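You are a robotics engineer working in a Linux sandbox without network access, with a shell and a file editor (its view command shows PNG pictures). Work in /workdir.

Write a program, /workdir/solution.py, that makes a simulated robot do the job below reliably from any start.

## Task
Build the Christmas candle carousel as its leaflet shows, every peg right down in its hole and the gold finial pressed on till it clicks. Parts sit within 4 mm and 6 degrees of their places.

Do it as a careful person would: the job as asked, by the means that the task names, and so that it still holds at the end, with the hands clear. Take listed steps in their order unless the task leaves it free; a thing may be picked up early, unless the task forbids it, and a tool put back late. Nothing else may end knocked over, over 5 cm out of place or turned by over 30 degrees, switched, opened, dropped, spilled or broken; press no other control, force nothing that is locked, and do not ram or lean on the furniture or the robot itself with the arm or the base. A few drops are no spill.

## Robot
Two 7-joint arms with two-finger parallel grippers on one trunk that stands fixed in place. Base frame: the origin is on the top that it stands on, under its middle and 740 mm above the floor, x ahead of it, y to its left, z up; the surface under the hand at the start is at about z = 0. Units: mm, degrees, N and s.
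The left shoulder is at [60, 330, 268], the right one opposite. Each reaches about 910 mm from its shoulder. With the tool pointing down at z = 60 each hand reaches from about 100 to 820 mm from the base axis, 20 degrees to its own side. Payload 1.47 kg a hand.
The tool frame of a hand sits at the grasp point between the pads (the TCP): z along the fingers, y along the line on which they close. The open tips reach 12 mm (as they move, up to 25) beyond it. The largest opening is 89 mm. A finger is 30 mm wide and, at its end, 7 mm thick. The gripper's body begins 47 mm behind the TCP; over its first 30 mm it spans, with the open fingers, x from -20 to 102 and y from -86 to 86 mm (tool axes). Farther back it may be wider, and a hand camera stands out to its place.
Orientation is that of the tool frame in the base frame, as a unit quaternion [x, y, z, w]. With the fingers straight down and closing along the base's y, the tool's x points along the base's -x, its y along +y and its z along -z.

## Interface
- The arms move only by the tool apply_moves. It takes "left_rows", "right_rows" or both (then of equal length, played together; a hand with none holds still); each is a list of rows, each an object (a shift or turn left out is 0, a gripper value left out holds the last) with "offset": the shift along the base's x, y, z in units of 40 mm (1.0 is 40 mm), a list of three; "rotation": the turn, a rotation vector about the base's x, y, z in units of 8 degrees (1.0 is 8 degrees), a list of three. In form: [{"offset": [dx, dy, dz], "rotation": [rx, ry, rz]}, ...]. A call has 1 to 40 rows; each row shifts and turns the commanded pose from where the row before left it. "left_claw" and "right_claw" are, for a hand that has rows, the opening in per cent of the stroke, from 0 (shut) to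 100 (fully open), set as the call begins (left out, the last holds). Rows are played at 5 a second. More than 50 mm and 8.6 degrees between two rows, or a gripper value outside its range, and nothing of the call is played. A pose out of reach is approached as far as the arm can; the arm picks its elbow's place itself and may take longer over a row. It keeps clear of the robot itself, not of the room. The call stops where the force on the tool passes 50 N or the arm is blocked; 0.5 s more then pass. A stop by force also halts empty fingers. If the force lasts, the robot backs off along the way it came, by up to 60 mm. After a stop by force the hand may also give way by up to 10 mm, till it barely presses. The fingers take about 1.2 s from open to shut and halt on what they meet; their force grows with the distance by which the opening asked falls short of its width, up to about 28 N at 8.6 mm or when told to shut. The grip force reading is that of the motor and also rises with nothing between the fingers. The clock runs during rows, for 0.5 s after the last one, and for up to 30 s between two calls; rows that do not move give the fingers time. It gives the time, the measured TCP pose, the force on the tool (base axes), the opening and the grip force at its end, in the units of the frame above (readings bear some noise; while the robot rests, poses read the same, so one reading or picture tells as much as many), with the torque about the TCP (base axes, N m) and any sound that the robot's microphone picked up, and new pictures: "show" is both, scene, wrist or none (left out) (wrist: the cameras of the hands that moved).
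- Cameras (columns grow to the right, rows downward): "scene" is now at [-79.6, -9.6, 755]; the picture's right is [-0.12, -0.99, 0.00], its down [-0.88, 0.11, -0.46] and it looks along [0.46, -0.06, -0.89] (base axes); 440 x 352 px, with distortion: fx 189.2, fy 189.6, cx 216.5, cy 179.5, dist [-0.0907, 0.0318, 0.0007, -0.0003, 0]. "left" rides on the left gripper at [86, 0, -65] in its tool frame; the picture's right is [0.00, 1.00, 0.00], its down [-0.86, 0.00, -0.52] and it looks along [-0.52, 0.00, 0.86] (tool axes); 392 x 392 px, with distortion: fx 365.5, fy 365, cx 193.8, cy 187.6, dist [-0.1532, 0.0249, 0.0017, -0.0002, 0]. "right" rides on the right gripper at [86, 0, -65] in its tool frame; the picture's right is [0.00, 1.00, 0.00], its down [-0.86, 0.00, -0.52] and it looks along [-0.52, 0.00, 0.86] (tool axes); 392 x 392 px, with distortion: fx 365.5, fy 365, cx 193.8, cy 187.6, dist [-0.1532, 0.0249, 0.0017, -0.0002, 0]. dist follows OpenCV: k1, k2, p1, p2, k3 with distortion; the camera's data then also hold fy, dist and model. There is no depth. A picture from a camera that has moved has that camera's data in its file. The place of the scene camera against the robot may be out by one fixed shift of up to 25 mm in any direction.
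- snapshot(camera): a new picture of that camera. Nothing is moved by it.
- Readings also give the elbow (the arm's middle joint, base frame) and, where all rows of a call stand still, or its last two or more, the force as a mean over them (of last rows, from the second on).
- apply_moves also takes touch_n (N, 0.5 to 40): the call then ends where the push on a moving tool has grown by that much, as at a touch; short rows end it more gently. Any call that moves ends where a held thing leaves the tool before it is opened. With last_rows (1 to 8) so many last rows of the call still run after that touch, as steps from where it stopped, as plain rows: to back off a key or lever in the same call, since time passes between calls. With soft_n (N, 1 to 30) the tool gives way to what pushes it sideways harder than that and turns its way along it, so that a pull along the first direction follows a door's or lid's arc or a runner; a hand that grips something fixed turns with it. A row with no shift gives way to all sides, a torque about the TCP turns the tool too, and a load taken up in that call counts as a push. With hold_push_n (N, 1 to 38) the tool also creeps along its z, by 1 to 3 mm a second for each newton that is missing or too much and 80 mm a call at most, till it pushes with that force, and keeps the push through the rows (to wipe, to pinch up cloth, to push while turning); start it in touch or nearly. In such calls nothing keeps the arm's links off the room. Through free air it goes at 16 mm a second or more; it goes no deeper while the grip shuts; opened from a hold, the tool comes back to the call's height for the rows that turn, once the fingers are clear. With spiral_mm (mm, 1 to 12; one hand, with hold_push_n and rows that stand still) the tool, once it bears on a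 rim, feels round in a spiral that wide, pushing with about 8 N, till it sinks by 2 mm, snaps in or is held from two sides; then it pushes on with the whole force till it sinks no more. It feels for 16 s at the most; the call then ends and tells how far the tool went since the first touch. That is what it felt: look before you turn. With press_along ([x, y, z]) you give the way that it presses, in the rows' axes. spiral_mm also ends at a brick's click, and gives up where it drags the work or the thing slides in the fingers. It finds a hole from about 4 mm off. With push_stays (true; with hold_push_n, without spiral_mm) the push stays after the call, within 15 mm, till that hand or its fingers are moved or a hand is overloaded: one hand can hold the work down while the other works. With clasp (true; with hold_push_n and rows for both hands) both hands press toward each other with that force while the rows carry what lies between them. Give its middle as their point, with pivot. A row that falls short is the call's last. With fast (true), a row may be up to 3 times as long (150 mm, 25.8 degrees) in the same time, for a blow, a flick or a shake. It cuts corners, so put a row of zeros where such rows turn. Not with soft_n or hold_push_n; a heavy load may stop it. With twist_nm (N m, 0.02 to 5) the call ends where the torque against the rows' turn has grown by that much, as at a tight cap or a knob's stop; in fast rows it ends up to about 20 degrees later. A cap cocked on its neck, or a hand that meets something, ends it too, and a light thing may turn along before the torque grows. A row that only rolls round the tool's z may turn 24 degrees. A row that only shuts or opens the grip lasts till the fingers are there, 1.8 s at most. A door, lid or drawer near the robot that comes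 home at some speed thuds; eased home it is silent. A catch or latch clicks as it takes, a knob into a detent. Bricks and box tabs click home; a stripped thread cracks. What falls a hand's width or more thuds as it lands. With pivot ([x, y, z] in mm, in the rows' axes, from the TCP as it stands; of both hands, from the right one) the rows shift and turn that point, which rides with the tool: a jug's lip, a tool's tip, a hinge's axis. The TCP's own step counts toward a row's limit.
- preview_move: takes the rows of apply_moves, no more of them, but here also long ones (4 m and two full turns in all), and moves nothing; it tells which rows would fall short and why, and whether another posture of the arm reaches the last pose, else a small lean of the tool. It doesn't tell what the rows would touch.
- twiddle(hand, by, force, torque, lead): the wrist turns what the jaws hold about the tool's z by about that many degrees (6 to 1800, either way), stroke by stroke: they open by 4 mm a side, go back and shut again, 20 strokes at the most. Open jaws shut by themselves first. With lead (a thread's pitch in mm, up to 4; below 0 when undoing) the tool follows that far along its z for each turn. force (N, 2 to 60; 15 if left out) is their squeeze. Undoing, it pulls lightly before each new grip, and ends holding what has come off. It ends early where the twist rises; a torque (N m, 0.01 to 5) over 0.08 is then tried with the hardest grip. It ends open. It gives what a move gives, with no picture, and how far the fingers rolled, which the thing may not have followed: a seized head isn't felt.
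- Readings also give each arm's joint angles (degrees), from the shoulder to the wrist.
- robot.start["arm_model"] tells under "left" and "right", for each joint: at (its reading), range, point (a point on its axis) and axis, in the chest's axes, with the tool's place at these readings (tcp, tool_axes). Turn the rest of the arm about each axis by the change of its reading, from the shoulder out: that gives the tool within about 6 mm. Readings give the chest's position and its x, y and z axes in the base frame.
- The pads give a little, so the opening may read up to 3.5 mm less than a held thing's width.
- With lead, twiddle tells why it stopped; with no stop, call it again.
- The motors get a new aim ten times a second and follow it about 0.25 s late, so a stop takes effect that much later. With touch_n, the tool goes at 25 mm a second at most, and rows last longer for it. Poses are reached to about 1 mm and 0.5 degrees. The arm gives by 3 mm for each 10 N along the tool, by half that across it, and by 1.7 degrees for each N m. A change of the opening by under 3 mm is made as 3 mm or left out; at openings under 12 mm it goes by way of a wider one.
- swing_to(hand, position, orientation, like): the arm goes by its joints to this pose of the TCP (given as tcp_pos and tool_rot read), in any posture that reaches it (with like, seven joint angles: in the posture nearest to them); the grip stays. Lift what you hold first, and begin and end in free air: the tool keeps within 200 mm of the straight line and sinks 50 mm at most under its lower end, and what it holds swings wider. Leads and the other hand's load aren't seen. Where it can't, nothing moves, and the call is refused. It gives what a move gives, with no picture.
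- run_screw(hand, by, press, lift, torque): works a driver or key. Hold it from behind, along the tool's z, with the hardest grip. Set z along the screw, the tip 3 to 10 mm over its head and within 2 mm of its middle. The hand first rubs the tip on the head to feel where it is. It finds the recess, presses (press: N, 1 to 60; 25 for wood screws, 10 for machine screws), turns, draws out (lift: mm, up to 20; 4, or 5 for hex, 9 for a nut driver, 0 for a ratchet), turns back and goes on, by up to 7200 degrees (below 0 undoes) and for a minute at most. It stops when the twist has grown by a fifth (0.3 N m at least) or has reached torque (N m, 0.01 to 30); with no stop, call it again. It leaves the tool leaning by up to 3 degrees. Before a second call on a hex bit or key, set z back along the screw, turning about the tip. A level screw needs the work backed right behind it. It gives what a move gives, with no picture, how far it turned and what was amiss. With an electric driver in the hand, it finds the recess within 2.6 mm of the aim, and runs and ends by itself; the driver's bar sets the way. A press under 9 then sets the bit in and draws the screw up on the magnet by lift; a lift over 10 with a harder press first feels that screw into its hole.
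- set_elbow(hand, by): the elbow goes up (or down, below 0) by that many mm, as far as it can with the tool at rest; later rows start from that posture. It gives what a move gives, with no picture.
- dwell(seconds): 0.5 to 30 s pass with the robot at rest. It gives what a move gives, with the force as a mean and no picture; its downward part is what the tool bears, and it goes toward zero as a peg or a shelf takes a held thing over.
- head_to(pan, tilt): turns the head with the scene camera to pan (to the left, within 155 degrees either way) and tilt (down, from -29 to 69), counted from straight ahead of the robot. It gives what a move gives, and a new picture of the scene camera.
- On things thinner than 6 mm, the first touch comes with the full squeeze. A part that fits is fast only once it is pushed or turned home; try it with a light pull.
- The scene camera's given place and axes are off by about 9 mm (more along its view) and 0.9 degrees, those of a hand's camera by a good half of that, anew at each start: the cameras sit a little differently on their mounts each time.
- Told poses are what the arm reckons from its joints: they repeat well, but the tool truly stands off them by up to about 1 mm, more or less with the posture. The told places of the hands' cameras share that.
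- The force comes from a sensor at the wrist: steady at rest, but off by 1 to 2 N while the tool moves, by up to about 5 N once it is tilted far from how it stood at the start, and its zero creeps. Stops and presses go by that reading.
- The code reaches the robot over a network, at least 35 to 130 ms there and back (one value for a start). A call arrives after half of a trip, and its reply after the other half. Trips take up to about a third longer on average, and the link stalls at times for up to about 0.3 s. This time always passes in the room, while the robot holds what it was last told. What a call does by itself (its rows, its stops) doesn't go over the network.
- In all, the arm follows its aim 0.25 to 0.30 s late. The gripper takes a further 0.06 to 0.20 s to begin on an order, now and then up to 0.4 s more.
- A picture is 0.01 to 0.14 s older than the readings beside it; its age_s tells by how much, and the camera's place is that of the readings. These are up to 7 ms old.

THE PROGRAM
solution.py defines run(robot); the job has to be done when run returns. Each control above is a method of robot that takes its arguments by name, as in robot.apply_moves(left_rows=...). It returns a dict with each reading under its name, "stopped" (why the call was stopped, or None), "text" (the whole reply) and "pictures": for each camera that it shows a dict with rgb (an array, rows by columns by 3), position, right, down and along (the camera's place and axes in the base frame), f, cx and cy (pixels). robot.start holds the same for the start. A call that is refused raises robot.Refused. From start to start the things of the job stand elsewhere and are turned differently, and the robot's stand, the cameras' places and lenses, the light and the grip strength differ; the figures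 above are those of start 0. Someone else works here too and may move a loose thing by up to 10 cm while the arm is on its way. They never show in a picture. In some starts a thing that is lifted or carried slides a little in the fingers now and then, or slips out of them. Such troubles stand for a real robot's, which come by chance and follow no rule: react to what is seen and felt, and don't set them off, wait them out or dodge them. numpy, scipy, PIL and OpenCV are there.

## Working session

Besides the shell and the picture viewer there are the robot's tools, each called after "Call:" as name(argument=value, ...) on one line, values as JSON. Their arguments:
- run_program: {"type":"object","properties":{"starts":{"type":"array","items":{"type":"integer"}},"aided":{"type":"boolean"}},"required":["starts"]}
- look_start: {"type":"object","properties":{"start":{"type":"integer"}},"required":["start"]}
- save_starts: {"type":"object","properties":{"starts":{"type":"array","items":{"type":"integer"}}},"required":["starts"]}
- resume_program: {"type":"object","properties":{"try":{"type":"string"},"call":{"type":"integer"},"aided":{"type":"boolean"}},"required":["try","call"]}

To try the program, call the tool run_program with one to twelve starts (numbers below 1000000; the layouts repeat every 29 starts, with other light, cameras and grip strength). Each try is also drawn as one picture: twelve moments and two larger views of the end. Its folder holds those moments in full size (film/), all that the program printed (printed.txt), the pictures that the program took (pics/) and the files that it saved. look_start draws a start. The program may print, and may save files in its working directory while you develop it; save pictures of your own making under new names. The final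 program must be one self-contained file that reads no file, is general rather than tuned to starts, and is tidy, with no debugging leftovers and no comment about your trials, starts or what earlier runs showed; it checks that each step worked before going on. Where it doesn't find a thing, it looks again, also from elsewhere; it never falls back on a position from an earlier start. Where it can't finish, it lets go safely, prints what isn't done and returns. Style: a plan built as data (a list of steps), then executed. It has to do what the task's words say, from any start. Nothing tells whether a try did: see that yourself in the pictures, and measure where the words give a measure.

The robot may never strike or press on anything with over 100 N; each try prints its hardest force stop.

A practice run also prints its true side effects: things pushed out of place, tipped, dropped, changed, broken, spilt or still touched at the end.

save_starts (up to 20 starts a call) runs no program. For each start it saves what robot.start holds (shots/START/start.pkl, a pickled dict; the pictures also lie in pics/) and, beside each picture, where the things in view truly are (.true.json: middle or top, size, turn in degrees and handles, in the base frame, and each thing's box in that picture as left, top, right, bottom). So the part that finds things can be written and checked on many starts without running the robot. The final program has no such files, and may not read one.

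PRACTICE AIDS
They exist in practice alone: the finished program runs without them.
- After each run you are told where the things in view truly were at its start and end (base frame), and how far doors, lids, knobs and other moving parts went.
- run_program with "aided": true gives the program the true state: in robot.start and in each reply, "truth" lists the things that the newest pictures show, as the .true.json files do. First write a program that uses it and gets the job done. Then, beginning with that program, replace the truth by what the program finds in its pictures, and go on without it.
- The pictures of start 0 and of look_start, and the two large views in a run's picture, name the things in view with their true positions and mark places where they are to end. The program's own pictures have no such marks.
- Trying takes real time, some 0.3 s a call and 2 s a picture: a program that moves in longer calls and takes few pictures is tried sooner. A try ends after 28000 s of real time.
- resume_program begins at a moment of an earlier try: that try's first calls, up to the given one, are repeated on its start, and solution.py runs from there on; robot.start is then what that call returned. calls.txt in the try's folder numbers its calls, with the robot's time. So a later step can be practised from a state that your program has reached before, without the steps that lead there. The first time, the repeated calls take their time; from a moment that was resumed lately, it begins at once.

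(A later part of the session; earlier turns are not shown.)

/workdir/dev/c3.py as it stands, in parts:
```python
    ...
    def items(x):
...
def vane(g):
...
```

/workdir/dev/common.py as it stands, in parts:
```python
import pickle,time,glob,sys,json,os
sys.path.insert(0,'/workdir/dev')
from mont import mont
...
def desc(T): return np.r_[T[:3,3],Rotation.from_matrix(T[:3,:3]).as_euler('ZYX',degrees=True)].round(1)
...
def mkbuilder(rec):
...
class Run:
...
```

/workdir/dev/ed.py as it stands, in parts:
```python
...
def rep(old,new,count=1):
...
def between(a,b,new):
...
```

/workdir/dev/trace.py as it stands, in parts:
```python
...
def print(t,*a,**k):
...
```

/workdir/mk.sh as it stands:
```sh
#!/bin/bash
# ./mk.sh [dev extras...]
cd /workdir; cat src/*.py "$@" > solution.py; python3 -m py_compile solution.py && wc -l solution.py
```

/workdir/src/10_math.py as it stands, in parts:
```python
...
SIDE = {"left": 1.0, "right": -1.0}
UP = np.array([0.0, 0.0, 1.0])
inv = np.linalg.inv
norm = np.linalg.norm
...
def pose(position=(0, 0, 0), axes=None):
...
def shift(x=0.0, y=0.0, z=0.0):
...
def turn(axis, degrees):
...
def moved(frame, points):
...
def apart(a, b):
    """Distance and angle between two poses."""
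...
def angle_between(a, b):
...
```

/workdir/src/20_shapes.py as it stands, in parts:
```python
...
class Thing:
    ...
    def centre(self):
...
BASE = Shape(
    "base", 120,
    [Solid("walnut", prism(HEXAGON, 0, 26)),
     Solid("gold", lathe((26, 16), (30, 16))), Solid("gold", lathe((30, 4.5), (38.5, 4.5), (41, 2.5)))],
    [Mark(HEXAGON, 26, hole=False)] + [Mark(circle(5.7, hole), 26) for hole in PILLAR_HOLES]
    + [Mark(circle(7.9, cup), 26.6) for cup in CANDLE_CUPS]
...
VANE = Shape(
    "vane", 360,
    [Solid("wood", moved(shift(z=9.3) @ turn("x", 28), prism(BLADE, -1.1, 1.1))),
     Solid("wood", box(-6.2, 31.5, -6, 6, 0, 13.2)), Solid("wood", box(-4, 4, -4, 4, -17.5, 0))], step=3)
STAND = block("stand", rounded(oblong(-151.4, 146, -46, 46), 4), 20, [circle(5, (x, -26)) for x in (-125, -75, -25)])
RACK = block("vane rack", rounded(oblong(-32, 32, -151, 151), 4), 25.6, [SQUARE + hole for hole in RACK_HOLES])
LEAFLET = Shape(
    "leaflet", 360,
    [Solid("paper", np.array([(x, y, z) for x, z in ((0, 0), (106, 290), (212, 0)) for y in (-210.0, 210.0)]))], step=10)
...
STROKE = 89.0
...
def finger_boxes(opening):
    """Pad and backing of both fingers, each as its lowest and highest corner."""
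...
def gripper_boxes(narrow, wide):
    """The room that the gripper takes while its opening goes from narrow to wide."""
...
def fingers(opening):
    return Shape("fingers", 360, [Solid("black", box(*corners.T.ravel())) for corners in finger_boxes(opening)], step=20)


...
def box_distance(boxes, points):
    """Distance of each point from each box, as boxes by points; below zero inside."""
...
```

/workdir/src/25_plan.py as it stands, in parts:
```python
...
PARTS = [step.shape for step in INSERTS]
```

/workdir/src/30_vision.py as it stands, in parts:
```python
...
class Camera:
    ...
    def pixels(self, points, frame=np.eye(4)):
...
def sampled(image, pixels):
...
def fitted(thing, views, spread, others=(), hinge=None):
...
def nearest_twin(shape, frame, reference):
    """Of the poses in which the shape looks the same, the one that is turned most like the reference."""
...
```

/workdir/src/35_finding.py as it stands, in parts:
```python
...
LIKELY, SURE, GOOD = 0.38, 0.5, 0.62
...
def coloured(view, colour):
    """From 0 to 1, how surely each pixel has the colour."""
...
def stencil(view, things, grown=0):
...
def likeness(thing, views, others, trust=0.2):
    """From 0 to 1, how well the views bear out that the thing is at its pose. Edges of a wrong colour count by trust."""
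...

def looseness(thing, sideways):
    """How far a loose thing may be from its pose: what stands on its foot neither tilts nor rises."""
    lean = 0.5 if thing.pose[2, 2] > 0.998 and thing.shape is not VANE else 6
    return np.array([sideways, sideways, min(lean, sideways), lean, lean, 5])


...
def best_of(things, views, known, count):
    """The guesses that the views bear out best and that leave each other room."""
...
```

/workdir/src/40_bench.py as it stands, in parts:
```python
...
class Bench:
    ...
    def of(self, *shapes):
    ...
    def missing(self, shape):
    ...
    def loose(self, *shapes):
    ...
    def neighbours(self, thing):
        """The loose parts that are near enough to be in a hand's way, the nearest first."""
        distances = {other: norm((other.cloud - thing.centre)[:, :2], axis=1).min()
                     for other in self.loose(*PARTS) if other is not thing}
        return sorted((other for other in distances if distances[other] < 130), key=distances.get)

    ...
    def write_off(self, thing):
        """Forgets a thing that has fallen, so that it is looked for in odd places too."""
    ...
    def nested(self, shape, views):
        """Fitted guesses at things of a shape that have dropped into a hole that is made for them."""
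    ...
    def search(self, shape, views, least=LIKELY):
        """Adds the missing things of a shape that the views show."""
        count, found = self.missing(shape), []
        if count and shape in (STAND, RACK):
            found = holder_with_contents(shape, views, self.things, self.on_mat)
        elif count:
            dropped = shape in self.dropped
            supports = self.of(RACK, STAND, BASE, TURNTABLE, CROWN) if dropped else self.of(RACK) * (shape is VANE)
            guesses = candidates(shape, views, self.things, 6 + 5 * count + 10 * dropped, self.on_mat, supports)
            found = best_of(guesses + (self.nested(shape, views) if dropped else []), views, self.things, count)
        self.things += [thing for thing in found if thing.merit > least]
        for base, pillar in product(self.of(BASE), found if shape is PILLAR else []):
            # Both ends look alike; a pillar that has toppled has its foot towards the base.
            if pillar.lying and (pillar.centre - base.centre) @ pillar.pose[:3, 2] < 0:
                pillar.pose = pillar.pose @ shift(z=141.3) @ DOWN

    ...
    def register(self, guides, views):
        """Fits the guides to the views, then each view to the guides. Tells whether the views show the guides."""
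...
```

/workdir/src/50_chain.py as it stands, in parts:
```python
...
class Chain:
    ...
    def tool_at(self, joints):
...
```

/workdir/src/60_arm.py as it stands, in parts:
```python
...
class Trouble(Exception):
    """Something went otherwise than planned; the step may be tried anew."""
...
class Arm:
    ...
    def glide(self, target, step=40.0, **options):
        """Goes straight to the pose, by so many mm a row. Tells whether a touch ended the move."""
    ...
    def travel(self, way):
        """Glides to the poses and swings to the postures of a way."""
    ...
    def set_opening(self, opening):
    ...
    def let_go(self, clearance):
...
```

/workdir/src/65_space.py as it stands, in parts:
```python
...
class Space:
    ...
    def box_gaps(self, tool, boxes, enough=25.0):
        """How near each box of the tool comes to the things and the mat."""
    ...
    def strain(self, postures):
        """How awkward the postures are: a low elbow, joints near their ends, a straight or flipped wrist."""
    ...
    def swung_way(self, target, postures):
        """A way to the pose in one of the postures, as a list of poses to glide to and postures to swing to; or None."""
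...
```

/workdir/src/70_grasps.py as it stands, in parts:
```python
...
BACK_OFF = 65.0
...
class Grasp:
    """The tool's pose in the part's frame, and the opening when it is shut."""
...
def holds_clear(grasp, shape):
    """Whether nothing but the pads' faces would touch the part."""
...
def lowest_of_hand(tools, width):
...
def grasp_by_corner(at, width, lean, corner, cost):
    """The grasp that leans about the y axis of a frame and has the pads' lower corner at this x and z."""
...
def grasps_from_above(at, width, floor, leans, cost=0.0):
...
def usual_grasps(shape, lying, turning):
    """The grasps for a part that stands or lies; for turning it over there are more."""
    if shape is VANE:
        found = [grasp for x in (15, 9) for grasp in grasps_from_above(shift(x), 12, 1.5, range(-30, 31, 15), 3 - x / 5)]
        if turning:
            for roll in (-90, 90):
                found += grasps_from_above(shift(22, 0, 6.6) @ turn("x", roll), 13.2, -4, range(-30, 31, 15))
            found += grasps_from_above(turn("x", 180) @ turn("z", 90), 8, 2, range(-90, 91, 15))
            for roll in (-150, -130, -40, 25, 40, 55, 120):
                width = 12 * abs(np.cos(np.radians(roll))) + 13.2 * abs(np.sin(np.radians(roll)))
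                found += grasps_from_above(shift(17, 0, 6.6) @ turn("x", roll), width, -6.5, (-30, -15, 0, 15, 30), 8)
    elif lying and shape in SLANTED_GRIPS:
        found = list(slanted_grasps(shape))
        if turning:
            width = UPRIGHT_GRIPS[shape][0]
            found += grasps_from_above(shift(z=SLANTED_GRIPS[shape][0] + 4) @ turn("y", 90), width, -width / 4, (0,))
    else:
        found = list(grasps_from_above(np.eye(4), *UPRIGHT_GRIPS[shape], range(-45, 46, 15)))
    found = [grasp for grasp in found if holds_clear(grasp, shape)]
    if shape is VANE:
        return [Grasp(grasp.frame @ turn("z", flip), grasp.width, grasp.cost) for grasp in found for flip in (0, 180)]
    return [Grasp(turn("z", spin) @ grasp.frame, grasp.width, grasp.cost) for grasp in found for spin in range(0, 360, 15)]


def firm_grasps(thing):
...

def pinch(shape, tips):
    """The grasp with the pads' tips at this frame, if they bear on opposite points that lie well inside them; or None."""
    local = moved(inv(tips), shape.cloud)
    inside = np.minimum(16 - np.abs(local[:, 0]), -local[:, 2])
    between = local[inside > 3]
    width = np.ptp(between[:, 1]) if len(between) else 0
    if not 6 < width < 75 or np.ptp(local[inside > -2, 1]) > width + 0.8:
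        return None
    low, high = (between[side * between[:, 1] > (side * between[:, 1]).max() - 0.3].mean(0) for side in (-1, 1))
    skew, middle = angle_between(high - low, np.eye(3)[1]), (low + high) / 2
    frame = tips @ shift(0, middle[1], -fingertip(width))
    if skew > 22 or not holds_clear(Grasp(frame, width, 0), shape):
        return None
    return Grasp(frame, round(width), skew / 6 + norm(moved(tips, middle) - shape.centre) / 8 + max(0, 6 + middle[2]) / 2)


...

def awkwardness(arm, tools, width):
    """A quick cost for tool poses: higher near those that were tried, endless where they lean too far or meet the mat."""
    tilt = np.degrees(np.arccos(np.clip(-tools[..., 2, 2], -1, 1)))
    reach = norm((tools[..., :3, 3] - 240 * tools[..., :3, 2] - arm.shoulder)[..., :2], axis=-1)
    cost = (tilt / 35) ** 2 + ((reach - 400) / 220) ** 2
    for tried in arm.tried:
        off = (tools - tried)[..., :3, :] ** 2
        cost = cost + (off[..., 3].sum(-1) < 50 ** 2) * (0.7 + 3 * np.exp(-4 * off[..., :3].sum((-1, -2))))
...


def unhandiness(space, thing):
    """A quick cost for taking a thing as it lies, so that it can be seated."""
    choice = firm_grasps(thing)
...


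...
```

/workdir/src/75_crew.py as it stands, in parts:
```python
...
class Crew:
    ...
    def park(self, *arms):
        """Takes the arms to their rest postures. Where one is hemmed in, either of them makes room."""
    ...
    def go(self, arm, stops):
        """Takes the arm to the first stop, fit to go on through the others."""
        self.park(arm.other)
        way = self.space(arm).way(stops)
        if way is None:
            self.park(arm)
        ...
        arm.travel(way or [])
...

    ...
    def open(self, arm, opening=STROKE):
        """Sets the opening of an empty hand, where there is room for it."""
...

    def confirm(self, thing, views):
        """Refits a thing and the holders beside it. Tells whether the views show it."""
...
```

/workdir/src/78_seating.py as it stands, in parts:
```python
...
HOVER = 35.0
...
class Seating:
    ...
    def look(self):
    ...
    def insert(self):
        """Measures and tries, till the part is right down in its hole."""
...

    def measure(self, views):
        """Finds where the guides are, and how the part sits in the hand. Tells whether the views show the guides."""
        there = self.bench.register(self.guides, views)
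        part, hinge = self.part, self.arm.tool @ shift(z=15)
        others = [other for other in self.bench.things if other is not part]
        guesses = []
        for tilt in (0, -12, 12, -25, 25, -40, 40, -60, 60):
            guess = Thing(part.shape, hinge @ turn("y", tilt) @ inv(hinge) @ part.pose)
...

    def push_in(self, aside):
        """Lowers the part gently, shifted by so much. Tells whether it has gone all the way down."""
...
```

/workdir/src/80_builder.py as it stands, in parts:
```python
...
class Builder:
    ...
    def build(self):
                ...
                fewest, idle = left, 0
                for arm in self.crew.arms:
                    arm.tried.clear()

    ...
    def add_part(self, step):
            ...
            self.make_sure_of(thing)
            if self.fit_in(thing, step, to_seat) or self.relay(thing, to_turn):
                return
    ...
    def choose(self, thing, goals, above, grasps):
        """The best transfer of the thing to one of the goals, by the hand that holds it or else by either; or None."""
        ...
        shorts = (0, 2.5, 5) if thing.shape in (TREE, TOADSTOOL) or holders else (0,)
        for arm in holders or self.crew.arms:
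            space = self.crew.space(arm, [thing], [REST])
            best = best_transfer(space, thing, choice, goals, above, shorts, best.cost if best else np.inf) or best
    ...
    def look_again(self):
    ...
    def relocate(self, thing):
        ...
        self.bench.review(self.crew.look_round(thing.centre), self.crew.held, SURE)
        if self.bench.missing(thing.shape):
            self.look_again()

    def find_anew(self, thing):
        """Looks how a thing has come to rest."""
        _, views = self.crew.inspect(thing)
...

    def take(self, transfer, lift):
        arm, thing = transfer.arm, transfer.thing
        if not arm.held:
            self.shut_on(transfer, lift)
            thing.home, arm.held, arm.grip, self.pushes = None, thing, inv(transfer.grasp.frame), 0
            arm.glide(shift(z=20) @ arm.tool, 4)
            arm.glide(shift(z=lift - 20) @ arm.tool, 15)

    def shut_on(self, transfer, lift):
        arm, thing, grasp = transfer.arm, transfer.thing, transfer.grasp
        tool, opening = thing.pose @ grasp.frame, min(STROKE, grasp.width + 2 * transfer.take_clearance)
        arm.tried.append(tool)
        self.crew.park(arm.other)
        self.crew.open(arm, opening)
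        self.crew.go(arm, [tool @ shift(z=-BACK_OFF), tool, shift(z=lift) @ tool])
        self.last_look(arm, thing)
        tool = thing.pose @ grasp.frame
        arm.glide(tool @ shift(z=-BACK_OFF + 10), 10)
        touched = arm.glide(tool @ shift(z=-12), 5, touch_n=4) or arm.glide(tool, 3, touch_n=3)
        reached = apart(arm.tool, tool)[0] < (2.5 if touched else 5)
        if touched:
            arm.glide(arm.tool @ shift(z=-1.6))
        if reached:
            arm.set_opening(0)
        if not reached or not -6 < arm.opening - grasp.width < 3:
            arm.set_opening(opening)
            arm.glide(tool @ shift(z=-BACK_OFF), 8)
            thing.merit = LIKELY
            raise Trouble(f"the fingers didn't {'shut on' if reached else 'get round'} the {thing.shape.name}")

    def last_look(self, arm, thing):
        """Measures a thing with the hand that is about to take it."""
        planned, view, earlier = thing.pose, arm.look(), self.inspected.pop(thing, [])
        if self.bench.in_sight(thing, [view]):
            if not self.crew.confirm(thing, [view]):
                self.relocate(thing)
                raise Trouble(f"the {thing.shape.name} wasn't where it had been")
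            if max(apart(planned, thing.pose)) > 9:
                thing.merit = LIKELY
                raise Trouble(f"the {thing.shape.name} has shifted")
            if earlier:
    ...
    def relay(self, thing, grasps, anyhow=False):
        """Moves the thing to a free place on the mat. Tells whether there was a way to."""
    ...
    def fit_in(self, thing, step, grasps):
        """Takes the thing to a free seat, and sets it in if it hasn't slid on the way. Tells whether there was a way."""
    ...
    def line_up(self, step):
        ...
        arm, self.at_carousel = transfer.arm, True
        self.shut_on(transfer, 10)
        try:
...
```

View /workdir/tmp/a.png

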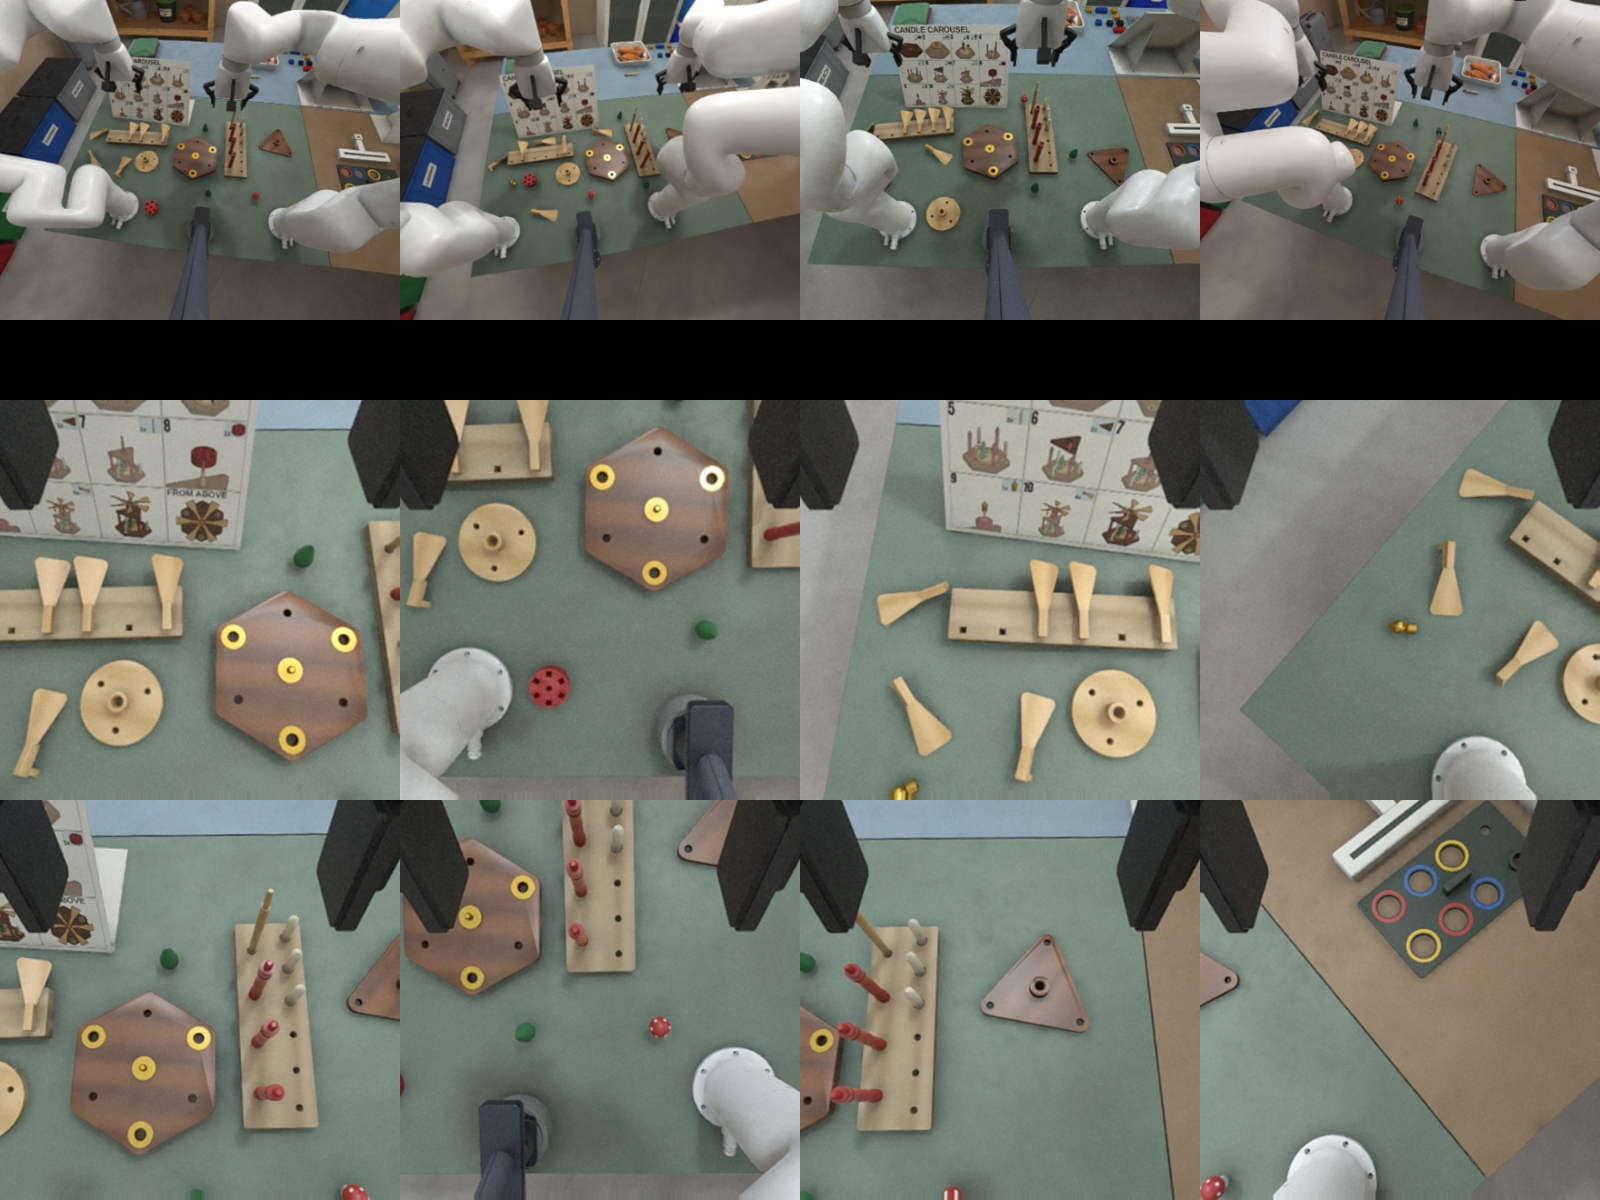

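```bash
cd /workdir && cat src/10_math.py; sed -n 1,135p src/20_shapes.py; sed -n 205,244p src/20_shapes.py; sed -n 267,280p src/20_shapes.py
```

```text
"""Builds the candle carousel in the order of its leaflet.

Poses are 4x4 matrices in the base frame; lengths are in mm and angles in degrees.
"""
from collections import Counter
from contextlib import suppress
from dataclasses import dataclass
from functools import cached_property, lru_cache
from itertools import product, takewhile

import cv2
import numpy as np
from scipy.optimize import least_squares
from scipy.spatial import ConvexHull, cKDTree
from scipy.spatial.transform import Rotation

HANDS = ("left", "right")
SIDE = {"left": 1.0, "right": -1.0}
UP = np.array([0.0, 0.0, 1.0])
inv = np.linalg.inv
norm = np.linalg.norm


# ---------------------------------------------------------------- poses

def pose(position=(0, 0, 0), axes=None):
    result = np.eye(4)
    result[:3, 3] = position
    if axes is not None:
        result[:3, :3] = axes
    return result


def shift(x=0.0, y=0.0, z=0.0):
    return pose((x, y, z))


def turn(axis, degrees):
    i, j = {"x": (1, 2), "y": (2, 0), "z": (0, 1)}[axis]
    c, s = np.cos(np.radians(degrees)), np.sin(np.radians(degrees))
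    result = np.eye(4)
    result[[i, i, j, j], [i, j, i, j]] = c, -s, s, c
    return result


def motion(six):
    """The pose of a shift and a rotation vector."""
    return pose(six[:3], Rotation.from_rotvec(six[3:6], degrees=True).as_matrix())


def rotvec(axes):
    return Rotation.from_matrix(axes[:3, :3]).as_rotvec(degrees=True)


def moved(frame, points):
    return np.asarray(points, float) @ frame[:3, :3].T + frame[:3, 3]


def apart(a, b):
    """Distance and angle between two poses."""
    cosine = ((a[:3, :3] * b[:3, :3]).sum() - 1) / 2
    return norm(a[:3, 3] - b[:3, 3]), np.degrees(np.arccos(np.clip(cosine, -1, 1)))


def angle_between(a, b):
    return np.degrees(np.arccos(np.clip(unit(a) @ unit(b), -1, 1)))


def unit(vectors):
    return vectors / (norm(vectors, axis=-1, keepdims=True) + 1e-12)


def wrap(degrees, period=360):
    return (degrees + period / 2) % period - period / 2


def bearing(vector):
    return np.degrees(np.arctan2(vector[1], vector[0]))


def polar(radius, degrees):
    return radius * np.array([np.cos(np.radians(degrees)), np.sin(np.radians(degrees))])


def line(start, end, step=45.0, step_angle=8.0):
    """Poses in even steps from start (left out) to end."""
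    distance, angle = apart(start, end)
    count = int(max(1, np.ceil(distance / step), np.ceil(angle / step_angle)))
    whole = difference(start, end)
    return [nudged(start, whole * k / count) for k in range(1, count + 1)]


def difference(start, end):
    """The shift and the rotation vector that lead from one pose to another."""
    return np.r_[end[:3, 3] - start[:3, 3], rotvec(end @ inv(start))]


def nudged(frame, six):
    """The frame shifted, and turned about its own origin, in the axes that it is given in."""
    return pose(frame[:3, 3] + six[:3], motion(six)[:3, :3] @ frame[:3, :3])


# ---------------------------------------------------------------- shapes

def circle(radius, centre=(0, 0), corners=24):
    angles = np.arange(corners) * 2 * np.pi / corners
    return centre + radius * np.c_[np.cos(angles), np.sin(angles)]


def oblong(x0, x1, y0, y1):
    return np.array([(x0, y0), (x1, y0), (x1, y1), (x0, y1)], float)


def rounded(centres, radius):
    points = np.vstack([circle(radius, centre) for centre in centres])
    return points[ConvexHull(points).vertices]


def prism(flat, *levels):
    return np.vstack([np.c_[flat, np.full(len(flat), float(z))] for z in levels])


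def box(x0, x1, y0, y1, z0, z1):
    return prism(oblong(x0, x1, y0, y1), z0, z1)


def lathe(*profile, corners=24):
    """A convex body of revolution from (height, radius) pairs."""
    return np.vstack([prism(circle(radius, corners=corners), z) for z, radius in profile])


class Solid:
    """A convex piece of a thing."""

    def __init__(self, colour, points):
        hull = ConvexHull(points)
        self.colour = colour
        self.points = points[hull.vertices]
        self.triangles = points[hull.simplices]
        self.planes = np.unique(hull.equations.round(4), axis=0)
        self.bounds = np.array([points.min(0), points.max(0)])
        self.centre = self.bounds.mean(0)
        self.radius = norm(points - self.centre, axis=1).max()

    def surface(self, step):
        """Points all over the surface, about a step apart."""
        found = [self.points]
        for a, b, c in self.triangles:
            u, v = (np.linspace(0, 1, int(2 * norm(end - a) / step) + 2) for end in (b, c))
            u, v = (grid.reshape(-1, 1) for grid in np.meshgrid(u, v))
            found.append(a + u * (b - a) + np.minimum(v, 1 - u) * (c - a))
        found = np.vstack(found)
        found = found[np.argsort(-norm((found - self.centre) / np.ptp(self.bounds, axis=0), axis=1))]
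        return found[np.unique(np.round(found / step), axis=0, return_index=True)[1]]

    def depth_of(self, points):
        """How far the points lie outside; below zero inside."""
        return (points @ self.planes[:, :3].T + self.planes[:, 3]).max(1)

    def crossed(self, eye, points):
        """Which of the sight lines from the eye to the points pass through the piece."""
        start = self.planes[:, :3] @ eye + self.planes[:, 3] + 0.25
        rate = (points - eye) @ self.planes[:, :3].T + 1e-9
        at = -start / rate
        return np.where(rate < 0, at, 0).max(1) < np.where(rate > 0, at, 1).min(1)


@dataclass(eq=False)
class Mark:
    """A flat closed line on a face: the rim of a hole, or else of the face."""
    flat: np.ndarray
    level: float
    hole: bool = True
    facing: int = 1


class Shape:
    """A kind of thing, upright with its foot at the origin. It repeats every period degrees (0: round)."""

    def __init__(self, name, period, solids, marks=(), step=4.0):
        self.name, self.period, self.solids, self.marks, self.step = name, period, solids, marks, step
        self.colour = solids[0].colour
        self.points = np.vstack([solid.points for solid in solids])
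        self.splits = np.cumsum([len(solid.points) for solid in solids])[:-1]
        self.centre = (self.points.min(0) + self.points.max(0)) / 2
        self.radius = norm(self.points - self.centre, axis=1).max()

    @cached_property
    def cloud(self):
        return np.vstack([solid.surface(self.step) for solid in self.solids])

    def standing(self, attitude):
        """The attitude, raised till the shape just touches the plane z = 0."""
        return shift(z=-moved(attitude, self.points)[:, 2].min()) @ attitude

    def resting(self, attitude, weight=None):
        """The pose on the plane z = 0 on the face that lies under the weight in this attitude."""
        planes = ConvexHull(self.points).equations
        weight = self.centre if weight is None else np.array(weight)
        down = planes[np.argmax(planes[:, :3] @ attitude[2, :3] / (planes[:, :3] @ weight + planes[:, 3])), :3]
        settle = Rotation.align_vectors([-UP], [attitude[:3, :3] @ down])[0]
        return self.standing(pose(axes=settle.as_matrix()) @ attitude)


@dataclass(eq=False)
class Thing:
    shape: Shape
    pose: np.ndarray
    home: object = None
    merit: float = 0.0

    @property
    def centre(self):
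        return moved(self.pose, self.shape.centre)

    @property
    def cloud(self):
        return moved(self.pose, self.shape.cloud)

    @property
    def lying(self):
        return self.pose[2, 2] < 0.8

    @property
    def deck(self):
        """The height of the top of its main body."""
        return self.pose[2, 3] + self.shape.solids[0].bounds[1, 2]


PILLAR_HOLES = [polar(78, 90 + 120 * k) for k in range(3)]
CANDLE_CUPS = [polar(86, 30 + 120 * k) for k in range(3)]
FIGURE_HOLES = [polar(37.1, 30 + 120 * k) for k in range(3)]
VANE_HOLES = [turn("z", 60 * k) @ shift(21, 0, 24) for k in range(6)]
RACK_HOLES = [(-23, 54 * k - 135) for k in range(6)]
SQUARE = oblong(-4.5, 4.5, -4.5, 4.5)
# An arm's foot, with the berth that the robot's own control gives it.
COLUMN = Shape(
    "column", 360,
    [Solid("white", lathe((29.5, 61), (33, 67.5), (39, 69.5), (88, 69.5), corners=48) + (15, 0, 0)),
     Solid("white", lathe((88, 66), (150, 66)) + (7, 0, 0)), Solid("white", lathe((150, 62), (240, 62))),
     Solid("white", lathe((0, 65), (29.5, 55)))], step=7)
BEYOND = Shape("what lies beyond the mat", 360, [Solid("black", box(0, 150, -900, 900, 0, 300))], step=25)


@lru_cache(maxsize=None)
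def envelope(radius):
    return Shape("room for the carousel", 0, [Solid("black", lathe((0, radius), (240, radius)))], step=12)


STORED = {PILLAR: (STAND, [shift(x, 26, 7.2) for x in (-105, -35, 35)]),
          CANDLE: (STAND, [shift(x, -26, 6) for x in (25, 75, 125)]),
          SPINDLE: (STAND, [shift(105, 26, 6)]),
          VANE: (RACK, [shift(*hole, 26) for hole in RACK_HOLES])}


# ---------------------------------------------------------------- the gripper, in its tool frame

STROKE = 89.0
DOWN = turn("y", 180)
CAMERA = shift(86.5, 0, -64.5) @ turn("y", -31.1) @ turn("z", 90)


def fingertip(opening):
    """How far the tips reach beyond the TCP; the fingers ride on swinging links."""
    return np.sqrt(55 ** 2 - (opening / 2 - 10) ** 2) - 30


def finger_boxes(opening):
    """Pad and backing of both fingers, each as its lowest and highest corner."""
    half, tip = opening / 2, fingertip(opening)
    one = np.array([[(-16, half, tip - 40), (16, half + 6.5, tip)],
                    [(-10, half + 6.5, tip - 54), (10, half + 14, tip - 8)]])
    return np.vstack([one, np.sort(one * (1, -1, 1), axis=1)])




def box_corners(boxes):
    return np.array([corner for low, high in boxes for corner in product(*zip(low, high))])


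def box_distance(boxes, points):
    """Distance of each point from each box, as boxes by points; below zero inside."""
    beyond = np.abs(points - boxes.mean(1)[:, None]) - (boxes[:, 1] - boxes[:, 0])[:, None] / 2
    outside = np.maximum(beyond, 0)
    return np.sqrt(np.einsum("bpi,bpi->bp", outside, outside)) + np.minimum(beyond.max(2), 0)
```

```bash
cd /workdir && cat dev/ed.py && cp -r src src_bak1 && cat > src/77_handover.py <<'E'


# ---------------------------------------------------------------- from hand to hand

class Handover:
    """Brings the hands together, so that a vane that one holds by its peg can be taken by its bar."""

    def __init__(self, crew):
        self.crew = crew
        self.giver, = [arm for arm in crew.arms if arm.held]
        self.taker, self.vane = self.giver.other, self.giver.held

    def free_grasps(self):
        """The firm grasps that the giver's fingers leave room for, the best first."""
        held_by, found = moved(inv(self.giver.grip), fingers(round(self.giver.opening)).cloud), []
        for grasp in firm_grasps(self.vane):
            gap = box_distance(gripper_boxes(grasp.width, grasp.width + 10), moved(inv(grasp.frame), held_by)).min()
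            if gap > 1.5:
                found.append(Grasp(grasp.frame, grasp.width, grasp.cost + max(0, 4 - gap)))
        return sorted(found, key=lambda grasp: grasp.cost)

    def offerings(self):
        """The giver's tool poses, the handiest first, that turn the vane's top towards the taker."""
        base, = self.crew.bench.of(BASE)
        side, found = SIDE[self.giver.hand], []
        for *place, heading, roll, end in product((340, 400), (-120, 0, 120), (330, 400), (0, 20), (35, 50, 65, 80), (0, 180)):
            tool = shift(*place) @ turn("z", -side * heading) @ turn("x", side * roll) @ turn("z", end) @ inv(self.giver.grip)
            cost = (angle_between(-tool[:3, 2], UP) ** 2 + roll ** 2) / 50 ** 2 + repetition(self.giver, tool)
            found.append((cost - min(150, norm(place[:2] - base.centre[:2])) / 300, tool))
        return [tool for _, tool in sorted(found, key=lambda entry: entry[0])]

    def grasp_for(self, posture, grasps):
        """The first of the grasps that the taker can make with the giver in this posture; or None."""
        space = self.crew.space(self.taker, [self.vane], [posture])
        for grasp in grasps:
            tool = self.giver.chain.tool_at(posture) @ self.giver.grip @ grasp.frame
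            if space.box_gaps(tool, gripper_boxes(grasp.width, grasp.width + 10))[4:].min() > 12:
                if any(space.strain(one[None]) < 3 for one in space.postures([tool @ shift(z=-BACK_OFF), tool])):
                    return grasp
        return None

    def hold_out(self):
        """Takes the giver to where the taker can get at the vane. Tells whether there was such a place."""
        space, grasps = self.crew.space(self.giver), self.free_grasps()
        for tool in self.offerings() if grasps else ():
            postures = [one for one in space.postures([tool, tool @ shift(z=-BACK_OFF)])
                        if space.strain(one[None]) < 3 and self.grasp_for(one, grasps)]
            way = space.swung_way(tool, postures)
            if way:
                self.giver.tried.append(tool)
                self.giver.travel(way)
                return True
        return False

    def meet(self):
        """Brings the taker before the vane and measures that. Gives the taker's grasp, or None if it has none."""
        self.crew.park(self.taker)
        if not self.hold_out():
            return None
        self.crew.gauge(self.giver, [self.giver.look()])
        grasp = self.grasp_for(self.giver.joints, self.free_grasps())
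        if grasp:
            tool, before = self.vane.pose @ grasp.frame, self.vane.pose
            self.crew.open(self.taker, grasp.width + 10)
            self.crew.go(self.taker, [tool @ shift(z=-BACK_OFF), tool])
            if not self.crew.gauge(self.giver, [self.giver.look(), self.taker.look()]) or max(apart(before, self.vane.pose)) > 9:
                raise Trouble("the vane doesn't sit in the hand as it did")
        return grasp
E
cat > tmp/p8.py <<'E'
import sys; sys.path.insert(0,'/workdir/dev')
from ed import *
rep('for corners in finger_boxes(opening)], step=20)','for corners in finger_boxes(opening)], step=3)')
rep('''@lru_cache(maxsize=None)
def usual_grasps(''','''def both_ways_round(grasps):
    return [Grasp(grasp.frame @ turn("z", flip), grasp.width, grasp.cost) for grasp in grasps for flip in (0, 180)]


def grasps_on_peg():
    """Grasps on a vane's peg, from its end and from its sides, that stay clear of the bar."""
    for lean, side, deeper in product((0, 15, 30, 45, 60, 75, 90, 98, 106), (-1, 1), (0, 1.2)):
        corner = np.interp(lean, (0, 15, 30, 60, 90), (16, 11, 7, 0, -2)) - deeper, np.interp(lean, (90, 106), (3, 5.5))
        yield grasp_by_corner(turn("x", 180) @ turn("z", 90), 8, side * lean, corner, 1.2 - deeper + abs(lean - 90) / 40)


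@lru_cache(maxsize=None)
def usual_grasps(''')
rep('''            found += grasps_from_above(turn("x", 180) @ turn("z", 90), 8, 2, range(-90, 91, 15))
''','''            found += grasps_on_peg()
''')
rep('''        return [Grasp(grasp.frame @ turn("z", flip), grasp.width, grasp.cost) for grasp in found for flip in (0, 180)]
    return [Grasp(turn''','''        return both_ways_round(found)
    return [Grasp(turn''')
rep('''def pinch(shape''','''def peg_grasps(vane):
    return both_ways_round(grasp for grasp in grasps_on_peg() if holds_clear(grasp, vane.shape))


def pinch(shape''')
between('def awkwardness(','def unhandiness(','''def repetition(arm, tools):
    """A cost for tool poses that are like those which the arm has tried to no avail."""
    offs = [(tools - tried)[..., :3, :] ** 2 for tried in arm.tried]
    return sum((off[..., 3].sum(-1) < 50 ** 2) * (0.7 + 3 * np.exp(-4 * off[..., :3].sum((-1, -2)))) for off in offs)


def awkwardness(arm, tools, width):
    """A quick cost for tool poses; it is endless where they lean too far or meet the mat."""
    tilt = np.degrees(np.arccos(np.clip(-tools[..., 2, 2], -1, 1)))
    reach = norm((tools[..., :3, 3] - 240 * tools[..., :3, 2] - arm.shoulder)[..., :2], axis=-1)
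    cost = (tilt / 35) ** 2 + ((reach - 400) / 220) ** 2 + repetition(arm, tools)
    return np.where((tilt < 65) & (lowest_of_hand(tools, width) > 1) & (reach < 730), cost, np.inf)


''')
rep('''        """Takes the arm to the first stop, fit to go on through the others."""
        self.park(arm.other)
''','''        """Takes the arm to the first stop, fit to go on through the others."""
        if not arm.other.held:
            self.park(arm.other)
''')
between('    def measure(self, views):','    def push_in(','''    def measure(self, views):
        """Finds where the guides are, and how the part sits in the hand. Tells whether the views show the guides."""
        there = self.bench.register(self.guides, views)
        self.crew.gauge(self.arm, views)
        return there

''')
rep('''    def confirm(self, thing, views):''','''    def gauge(self, arm, views):
        """Finds how the part in the hand sits there. Tells whether the views show it."""
        part, hinge, guesses = arm.held, arm.tool @ shift(z=15), []
        others = [other for other in self.bench.things if other is not part]
        for tilt in (0, -12, 12, -25, 25, -40, 40, -60, 60):
            guess = Thing(part.shape, hinge @ turn("y", tilt) @ inv(hinge) @ part.pose)
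            for spread in ((3, 0.8, 4, 2, 5, 2), (1, 0.7, 1, 1, 2, 1)):
                guess.pose = fitted(guess, views, spread, others, hinge)
            guess.merit = likeness(guess, views, others, 0.7) - abs(tilt) / 400
            guesses.append(guess)
            if guess.merit > GOOD:
                break
        best = max(guesses, key=lambda one: one.merit)
        if best.merit > LIKELY:
            part.pose, part.merit = nearest_twin(part.shape, best.pose, part.pose), best.merit
            arm.grip = inv(arm.tool) @ part.pose
        return best.merit > LIKELY

    def confirm(self, thing, views):''')
rep('''            if self.fit_in(thing, step, to_seat) or self.relay(thing, to_turn):''','''            if self.fit_in(thing, step, to_seat) or self.turn_over(thing) or self.relay(thing, to_turn):''')
rep('''        for arm in holders or self.crew.arms:
            space''','''        for arm in (holders or self.crew.arms) if choice and goals else ():
            space''')
between('    def take(self, transfer, lift):','    def last_look(','''    def take(self, transfer, lift):
        arm = transfer.arm
        if not arm.held:
            self.get_hold(transfer, lift)
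            self.note_held(arm, transfer.thing, transfer.grasp)
            arm.glide(shift(z=20) @ arm.tool, 4)
            arm.glide(shift(z=lift - 20) @ arm.tool, 15)

    def note_held(self, arm, thing, grasp):
        thing.home, arm.held, arm.grip, self.pushes = None, thing, inv(grasp.frame), 0

    def get_hold(self, transfer, lift):
        arm, thing, grasp = transfer.arm, transfer.thing, transfer.grasp
        tool = thing.pose @ grasp.frame
        arm.tried.append(tool)
        self.crew.park(arm.other)
        self.crew.open(arm, min(STROKE, grasp.width + 2 * transfer.take_clearance))
        self.crew.go(arm, [tool @ shift(z=-BACK_OFF), tool, shift(z=lift) @ tool])
        self.last_look(arm, thing)
        self.shut_on(arm, thing, grasp)

    def shut_on(self, arm, thing, grasp):
        """Feels its way to the grasp from just before it, and checks that the fingers shut on the thing."""
        tool, opening = thing.pose @ grasp.frame, arm.opening
        arm.glide(tool @ shift(z=-BACK_OFF + 10), 10)
        touched = arm.glide(tool @ shift(z=-12), 5, touch_n=4) or arm.glide(tool, 3, touch_n=3)
        reached = apart(arm.tool, tool)[0] < (2.5 if touched else 5)
        if touched:
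            arm.glide(arm.tool @ shift(z=-1.6))
        if reached:
            arm.set_opening(0)
        if not reached or not -6 < arm.opening - grasp.width < 3:
            arm.set_opening(opening)
            arm.glide(tool @ shift(z=-BACK_OFF), 8)
            thing.merit = LIKELY
            raise Trouble(f"the fingers didn't {'shut on' if reached else 'get round'} the {thing.shape.name}")

    def turn_over(self, thing):
        """Takes a vane by its peg and passes it to the other hand. Tells whether there was a way to."""
        if thing.shape is not VANE:
            return False
        if not self.crew.held:
            transfer = self.choose(thing, [(0, shift(z=20 + HOVER) @ thing.pose)], 20 + HOVER, peg_grasps)
            if transfer:
                self.take(transfer, 20 + HOVER)
                self.turn_over(thing)
            return bool(transfer)
        hands = Handover(self.crew)
        grasp = hands.meet()
        if grasp:
            self.shut_on(hands.taker, thing, grasp)
            hands.giver.let_go(6)
            self.note_held(hands.taker, thing, grasp)
            hands.giver.glide(hands.giver.tool @ shift(z=-BACK_OFF), 6)
        return bool(grasp)

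''')
rep('''        self.shut_on(transfer, 10)''','''        self.get_hold(transfer, 10)''')
rep('''        for arm in self.crew.arms:
            arm.lost = None''','''        for arm in sorted(self.crew.arms, key=lambda one: bool(one.held)):
            arm.lost = None''')
rep('''        if self.bench.missing(thing.shape):
            self.look_again()

    def find_anew''','''        if self.bench.missing(thing.shape):
            self.bench.write_off(thing)
            self.look_again()

    def find_anew''')
rep('''guesses + (self.nested(shape, views) if dropped else []), views''','''guesses + self.nested(shape, views), views''')
rep('''                     for other in self.loose(*PARTS) if other is not thing}''','''                     for other in self.loose(*PARTS) if other is not thing and other.home not in self.of(STAND)}''')
rep('''        elif count:
            dropped''','''        elif count and shape is LEAFLET:
            found = best_of(leaflet_guesses(views, self.things), views, self.things, 1)
        elif count:
            dropped''')
rep('''def looseness(thing''','''def leaflet_guesses(views, known):
    """Fitted guesses at the leaflet, which is too big for one picture: its face is paper, and the ground round it isn't."""
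    face = [(106 * up, y, 290 * up) for up in (0.04, 0.15, 0.3, 0.45) for y in np.linspace(-200, 200, 11)]
    round_it = [(-12, y, 0) for y in np.linspace(-200, 200, 22)]
    round_it += [(106 * up, y, 290 * up) for up in np.linspace(0, 0.3, 5) for y in (-225, 225)]
    frames = [shift(x, y) @ turn("z", yaw) for x, y, yaw in product(range(400, 660, 10), range(-500, 600, 12), range(-8, 9, 4))]
    points, merits = np.array([moved(frame, face + round_it) for frame in frames]), 0
    for view in views:
        paper = (2 * coloured(view, "paper") - 1) * (view.valid & ~stencil(view, known + view.in_front, 2))
        merits += sampled(paper, view.pixels(points)) @ np.repeat((1, -1), (len(face), len(round_it)))
    guesses = [Thing(LEAFLET, frames[k]) for k in np.argsort(-merits)[:40:5]]
    for guess, share in product(guesses, (1.0, 1.0, 0.4)):
        guess.pose = fitted(guess, views, share * looseness(guess, 12), known)
    return guesses


def looseness(thing''')
E
python3 tmp/p8.py && ./mk.sh dev/trace.py
cd dev; cat > t29.py <<'E'
from common import *
for d in sorted(glob.glob('/workdir/runs/020_*')+glob.glob('/workdir/runs/017_*')):
    R=Run(d.split('/')[-1]); V=[R.view(n) for n,r in R.looks.items() if 'overview' in r['where'] and 'first_survey' in r['where']][-10:]
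    b=mkbuilder(R.states[0]); old=b.bench.of(LEAFLET); b.bench.things=b.bench.of(BASE,STAND,RACK); t0=time.time()
    b.bench.search(LEAFLET,V); l=b.bench.of(LEAFLET)
    print(d[-11:],len(V),round(time.time()-t0,1),l and (round(float(l[0].merit),2),desc(l[0].pose)[[0,1,3]].tolist(),round(l[0].pose[1,3]-b.bench.middle)),old and desc(old[0].pose)[[0,1,3]].tolist())
E
python3 t29.py
```

```text
import glob
def rep(old,new,count=1):
    hits=[(f,open(f).read()) for f in sorted(glob.glob('/workdir/src/*.py'))+['/workdir/dev/trace.py'] if old in open(f).read()]
    n=sum(s.count(old) for _,s in hits)
    assert n==count or (count is None and n), (n,old)
    for f,s in hits: open(f,'w').write(s.replace(old,new))
def between(a,b,new):
    hits=[f for f in sorted(glob.glob('/workdir/src/*.py')) if a in open(f).read()]; assert len(hits)==1,(hits,a)
    s=open(hits[0]).read(); assert s.count(a)==1,a; i=s.index(a); j=s.index(b,i+1) if b else len(s); open(hits[0],'w').write(s[:i]+new+s[j:])
2729 solution.py
017_start10 10 1.9 (0.8, [514.4, 326.7, -4.0], 270) []
017_start11 9 1.7 (0.79, [517.4, 356.7, 2.3], 198) [517.3, 356.7, 2.3]
017_start12 10 1.7 (0.78, [521.2, 85.6, 1.3], 211) [521.2, 85.6, 1.3]
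017_start13 10 2.0 (0.81, [513.3, 96.2, -1.4], 222) [513.3, 96.2, -1.4]
017_start14 10 1.7 (0.74, [516.5, 78.1, 0.4], 192) [516.8, 78.1, 0.4]
017_start15 9 1.8 (0.85, [521.4, 13.0, -0.2], 191) [521.4, 13.0, -0.2]
017_start16 10 1.8 (0.81, [517.8, 76.2, -1.1], 208) [517.9, 76.2, -1.1]
017_start17 10 1.7 (0.8, [526.0, 82.3, -1.7], 212) [525.6, 81.6, -0.1]
017_start18 10 1.8 (0.44, [524.9, 174.8, -1.6], 144) []
017_start19 9 1.6 (0.79, [517.3, 25.7, 3.6], 201) [517.5, 25.7, 3.6]
/017_start6 10 1.6 (0.75, [518.6, 76.5, -0.8], 214) []
/017_start9 9 1.6 (0.8, [517.9, 355.6, -1.1], 197) [518.0, 355.6, -1.1]
/020_start0 10 1.7 (0.74, [508.7, 75.7, -5.1], 198) [509.2, 75.8, -4.8]
/020_start1 9 1.6 (0.74, [514.3, 456.1, -0.6], 283) [727.8, 521.8, 179.1]
020_start10 10 1.7 (0.78, [513.5, 326.7, -4.0], 270) []
020_start14 10 1.5 (0.77, [516.8, 78.1, 0.5], 192) [516.8, 78.1, 0.5]
020_start15 9 1.6 (0.84, [521.1, 13.1, -0.1], 191) [521.1, 13.1, -0.1]
020_start16 10 1.6 (0.81, [518.6, 76.2, -1.1], 208) [519.8, 74.1, 0.7]
020_start18 10 1.7 (0.78, [524.5, 174.6, -1.4], 143) [524.5, 174.6, -1.4]
/020_start2 9 1.9 (0.72, [474.7, 325.8, 0.4], 203) [474.5, 325.2, 1.6]
/020_start3 10 1.8 (0.73, [508.4, 229.8, -1.3], 272) [508.8, 228.4, -1.8]
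/020_start6 10 1.8 (0.78, [518.2, 76.4, -0.7], 214) []
/020_start7 9 1.8 (0.68, [465.7, 62.6, 2.7], 235) [465.0, 62.1, 2.5]
/020_start8 10 1.7 (0.78, [520.2, 155.4, 1.2], 239) [520.5, 155.7, 0.2]
```

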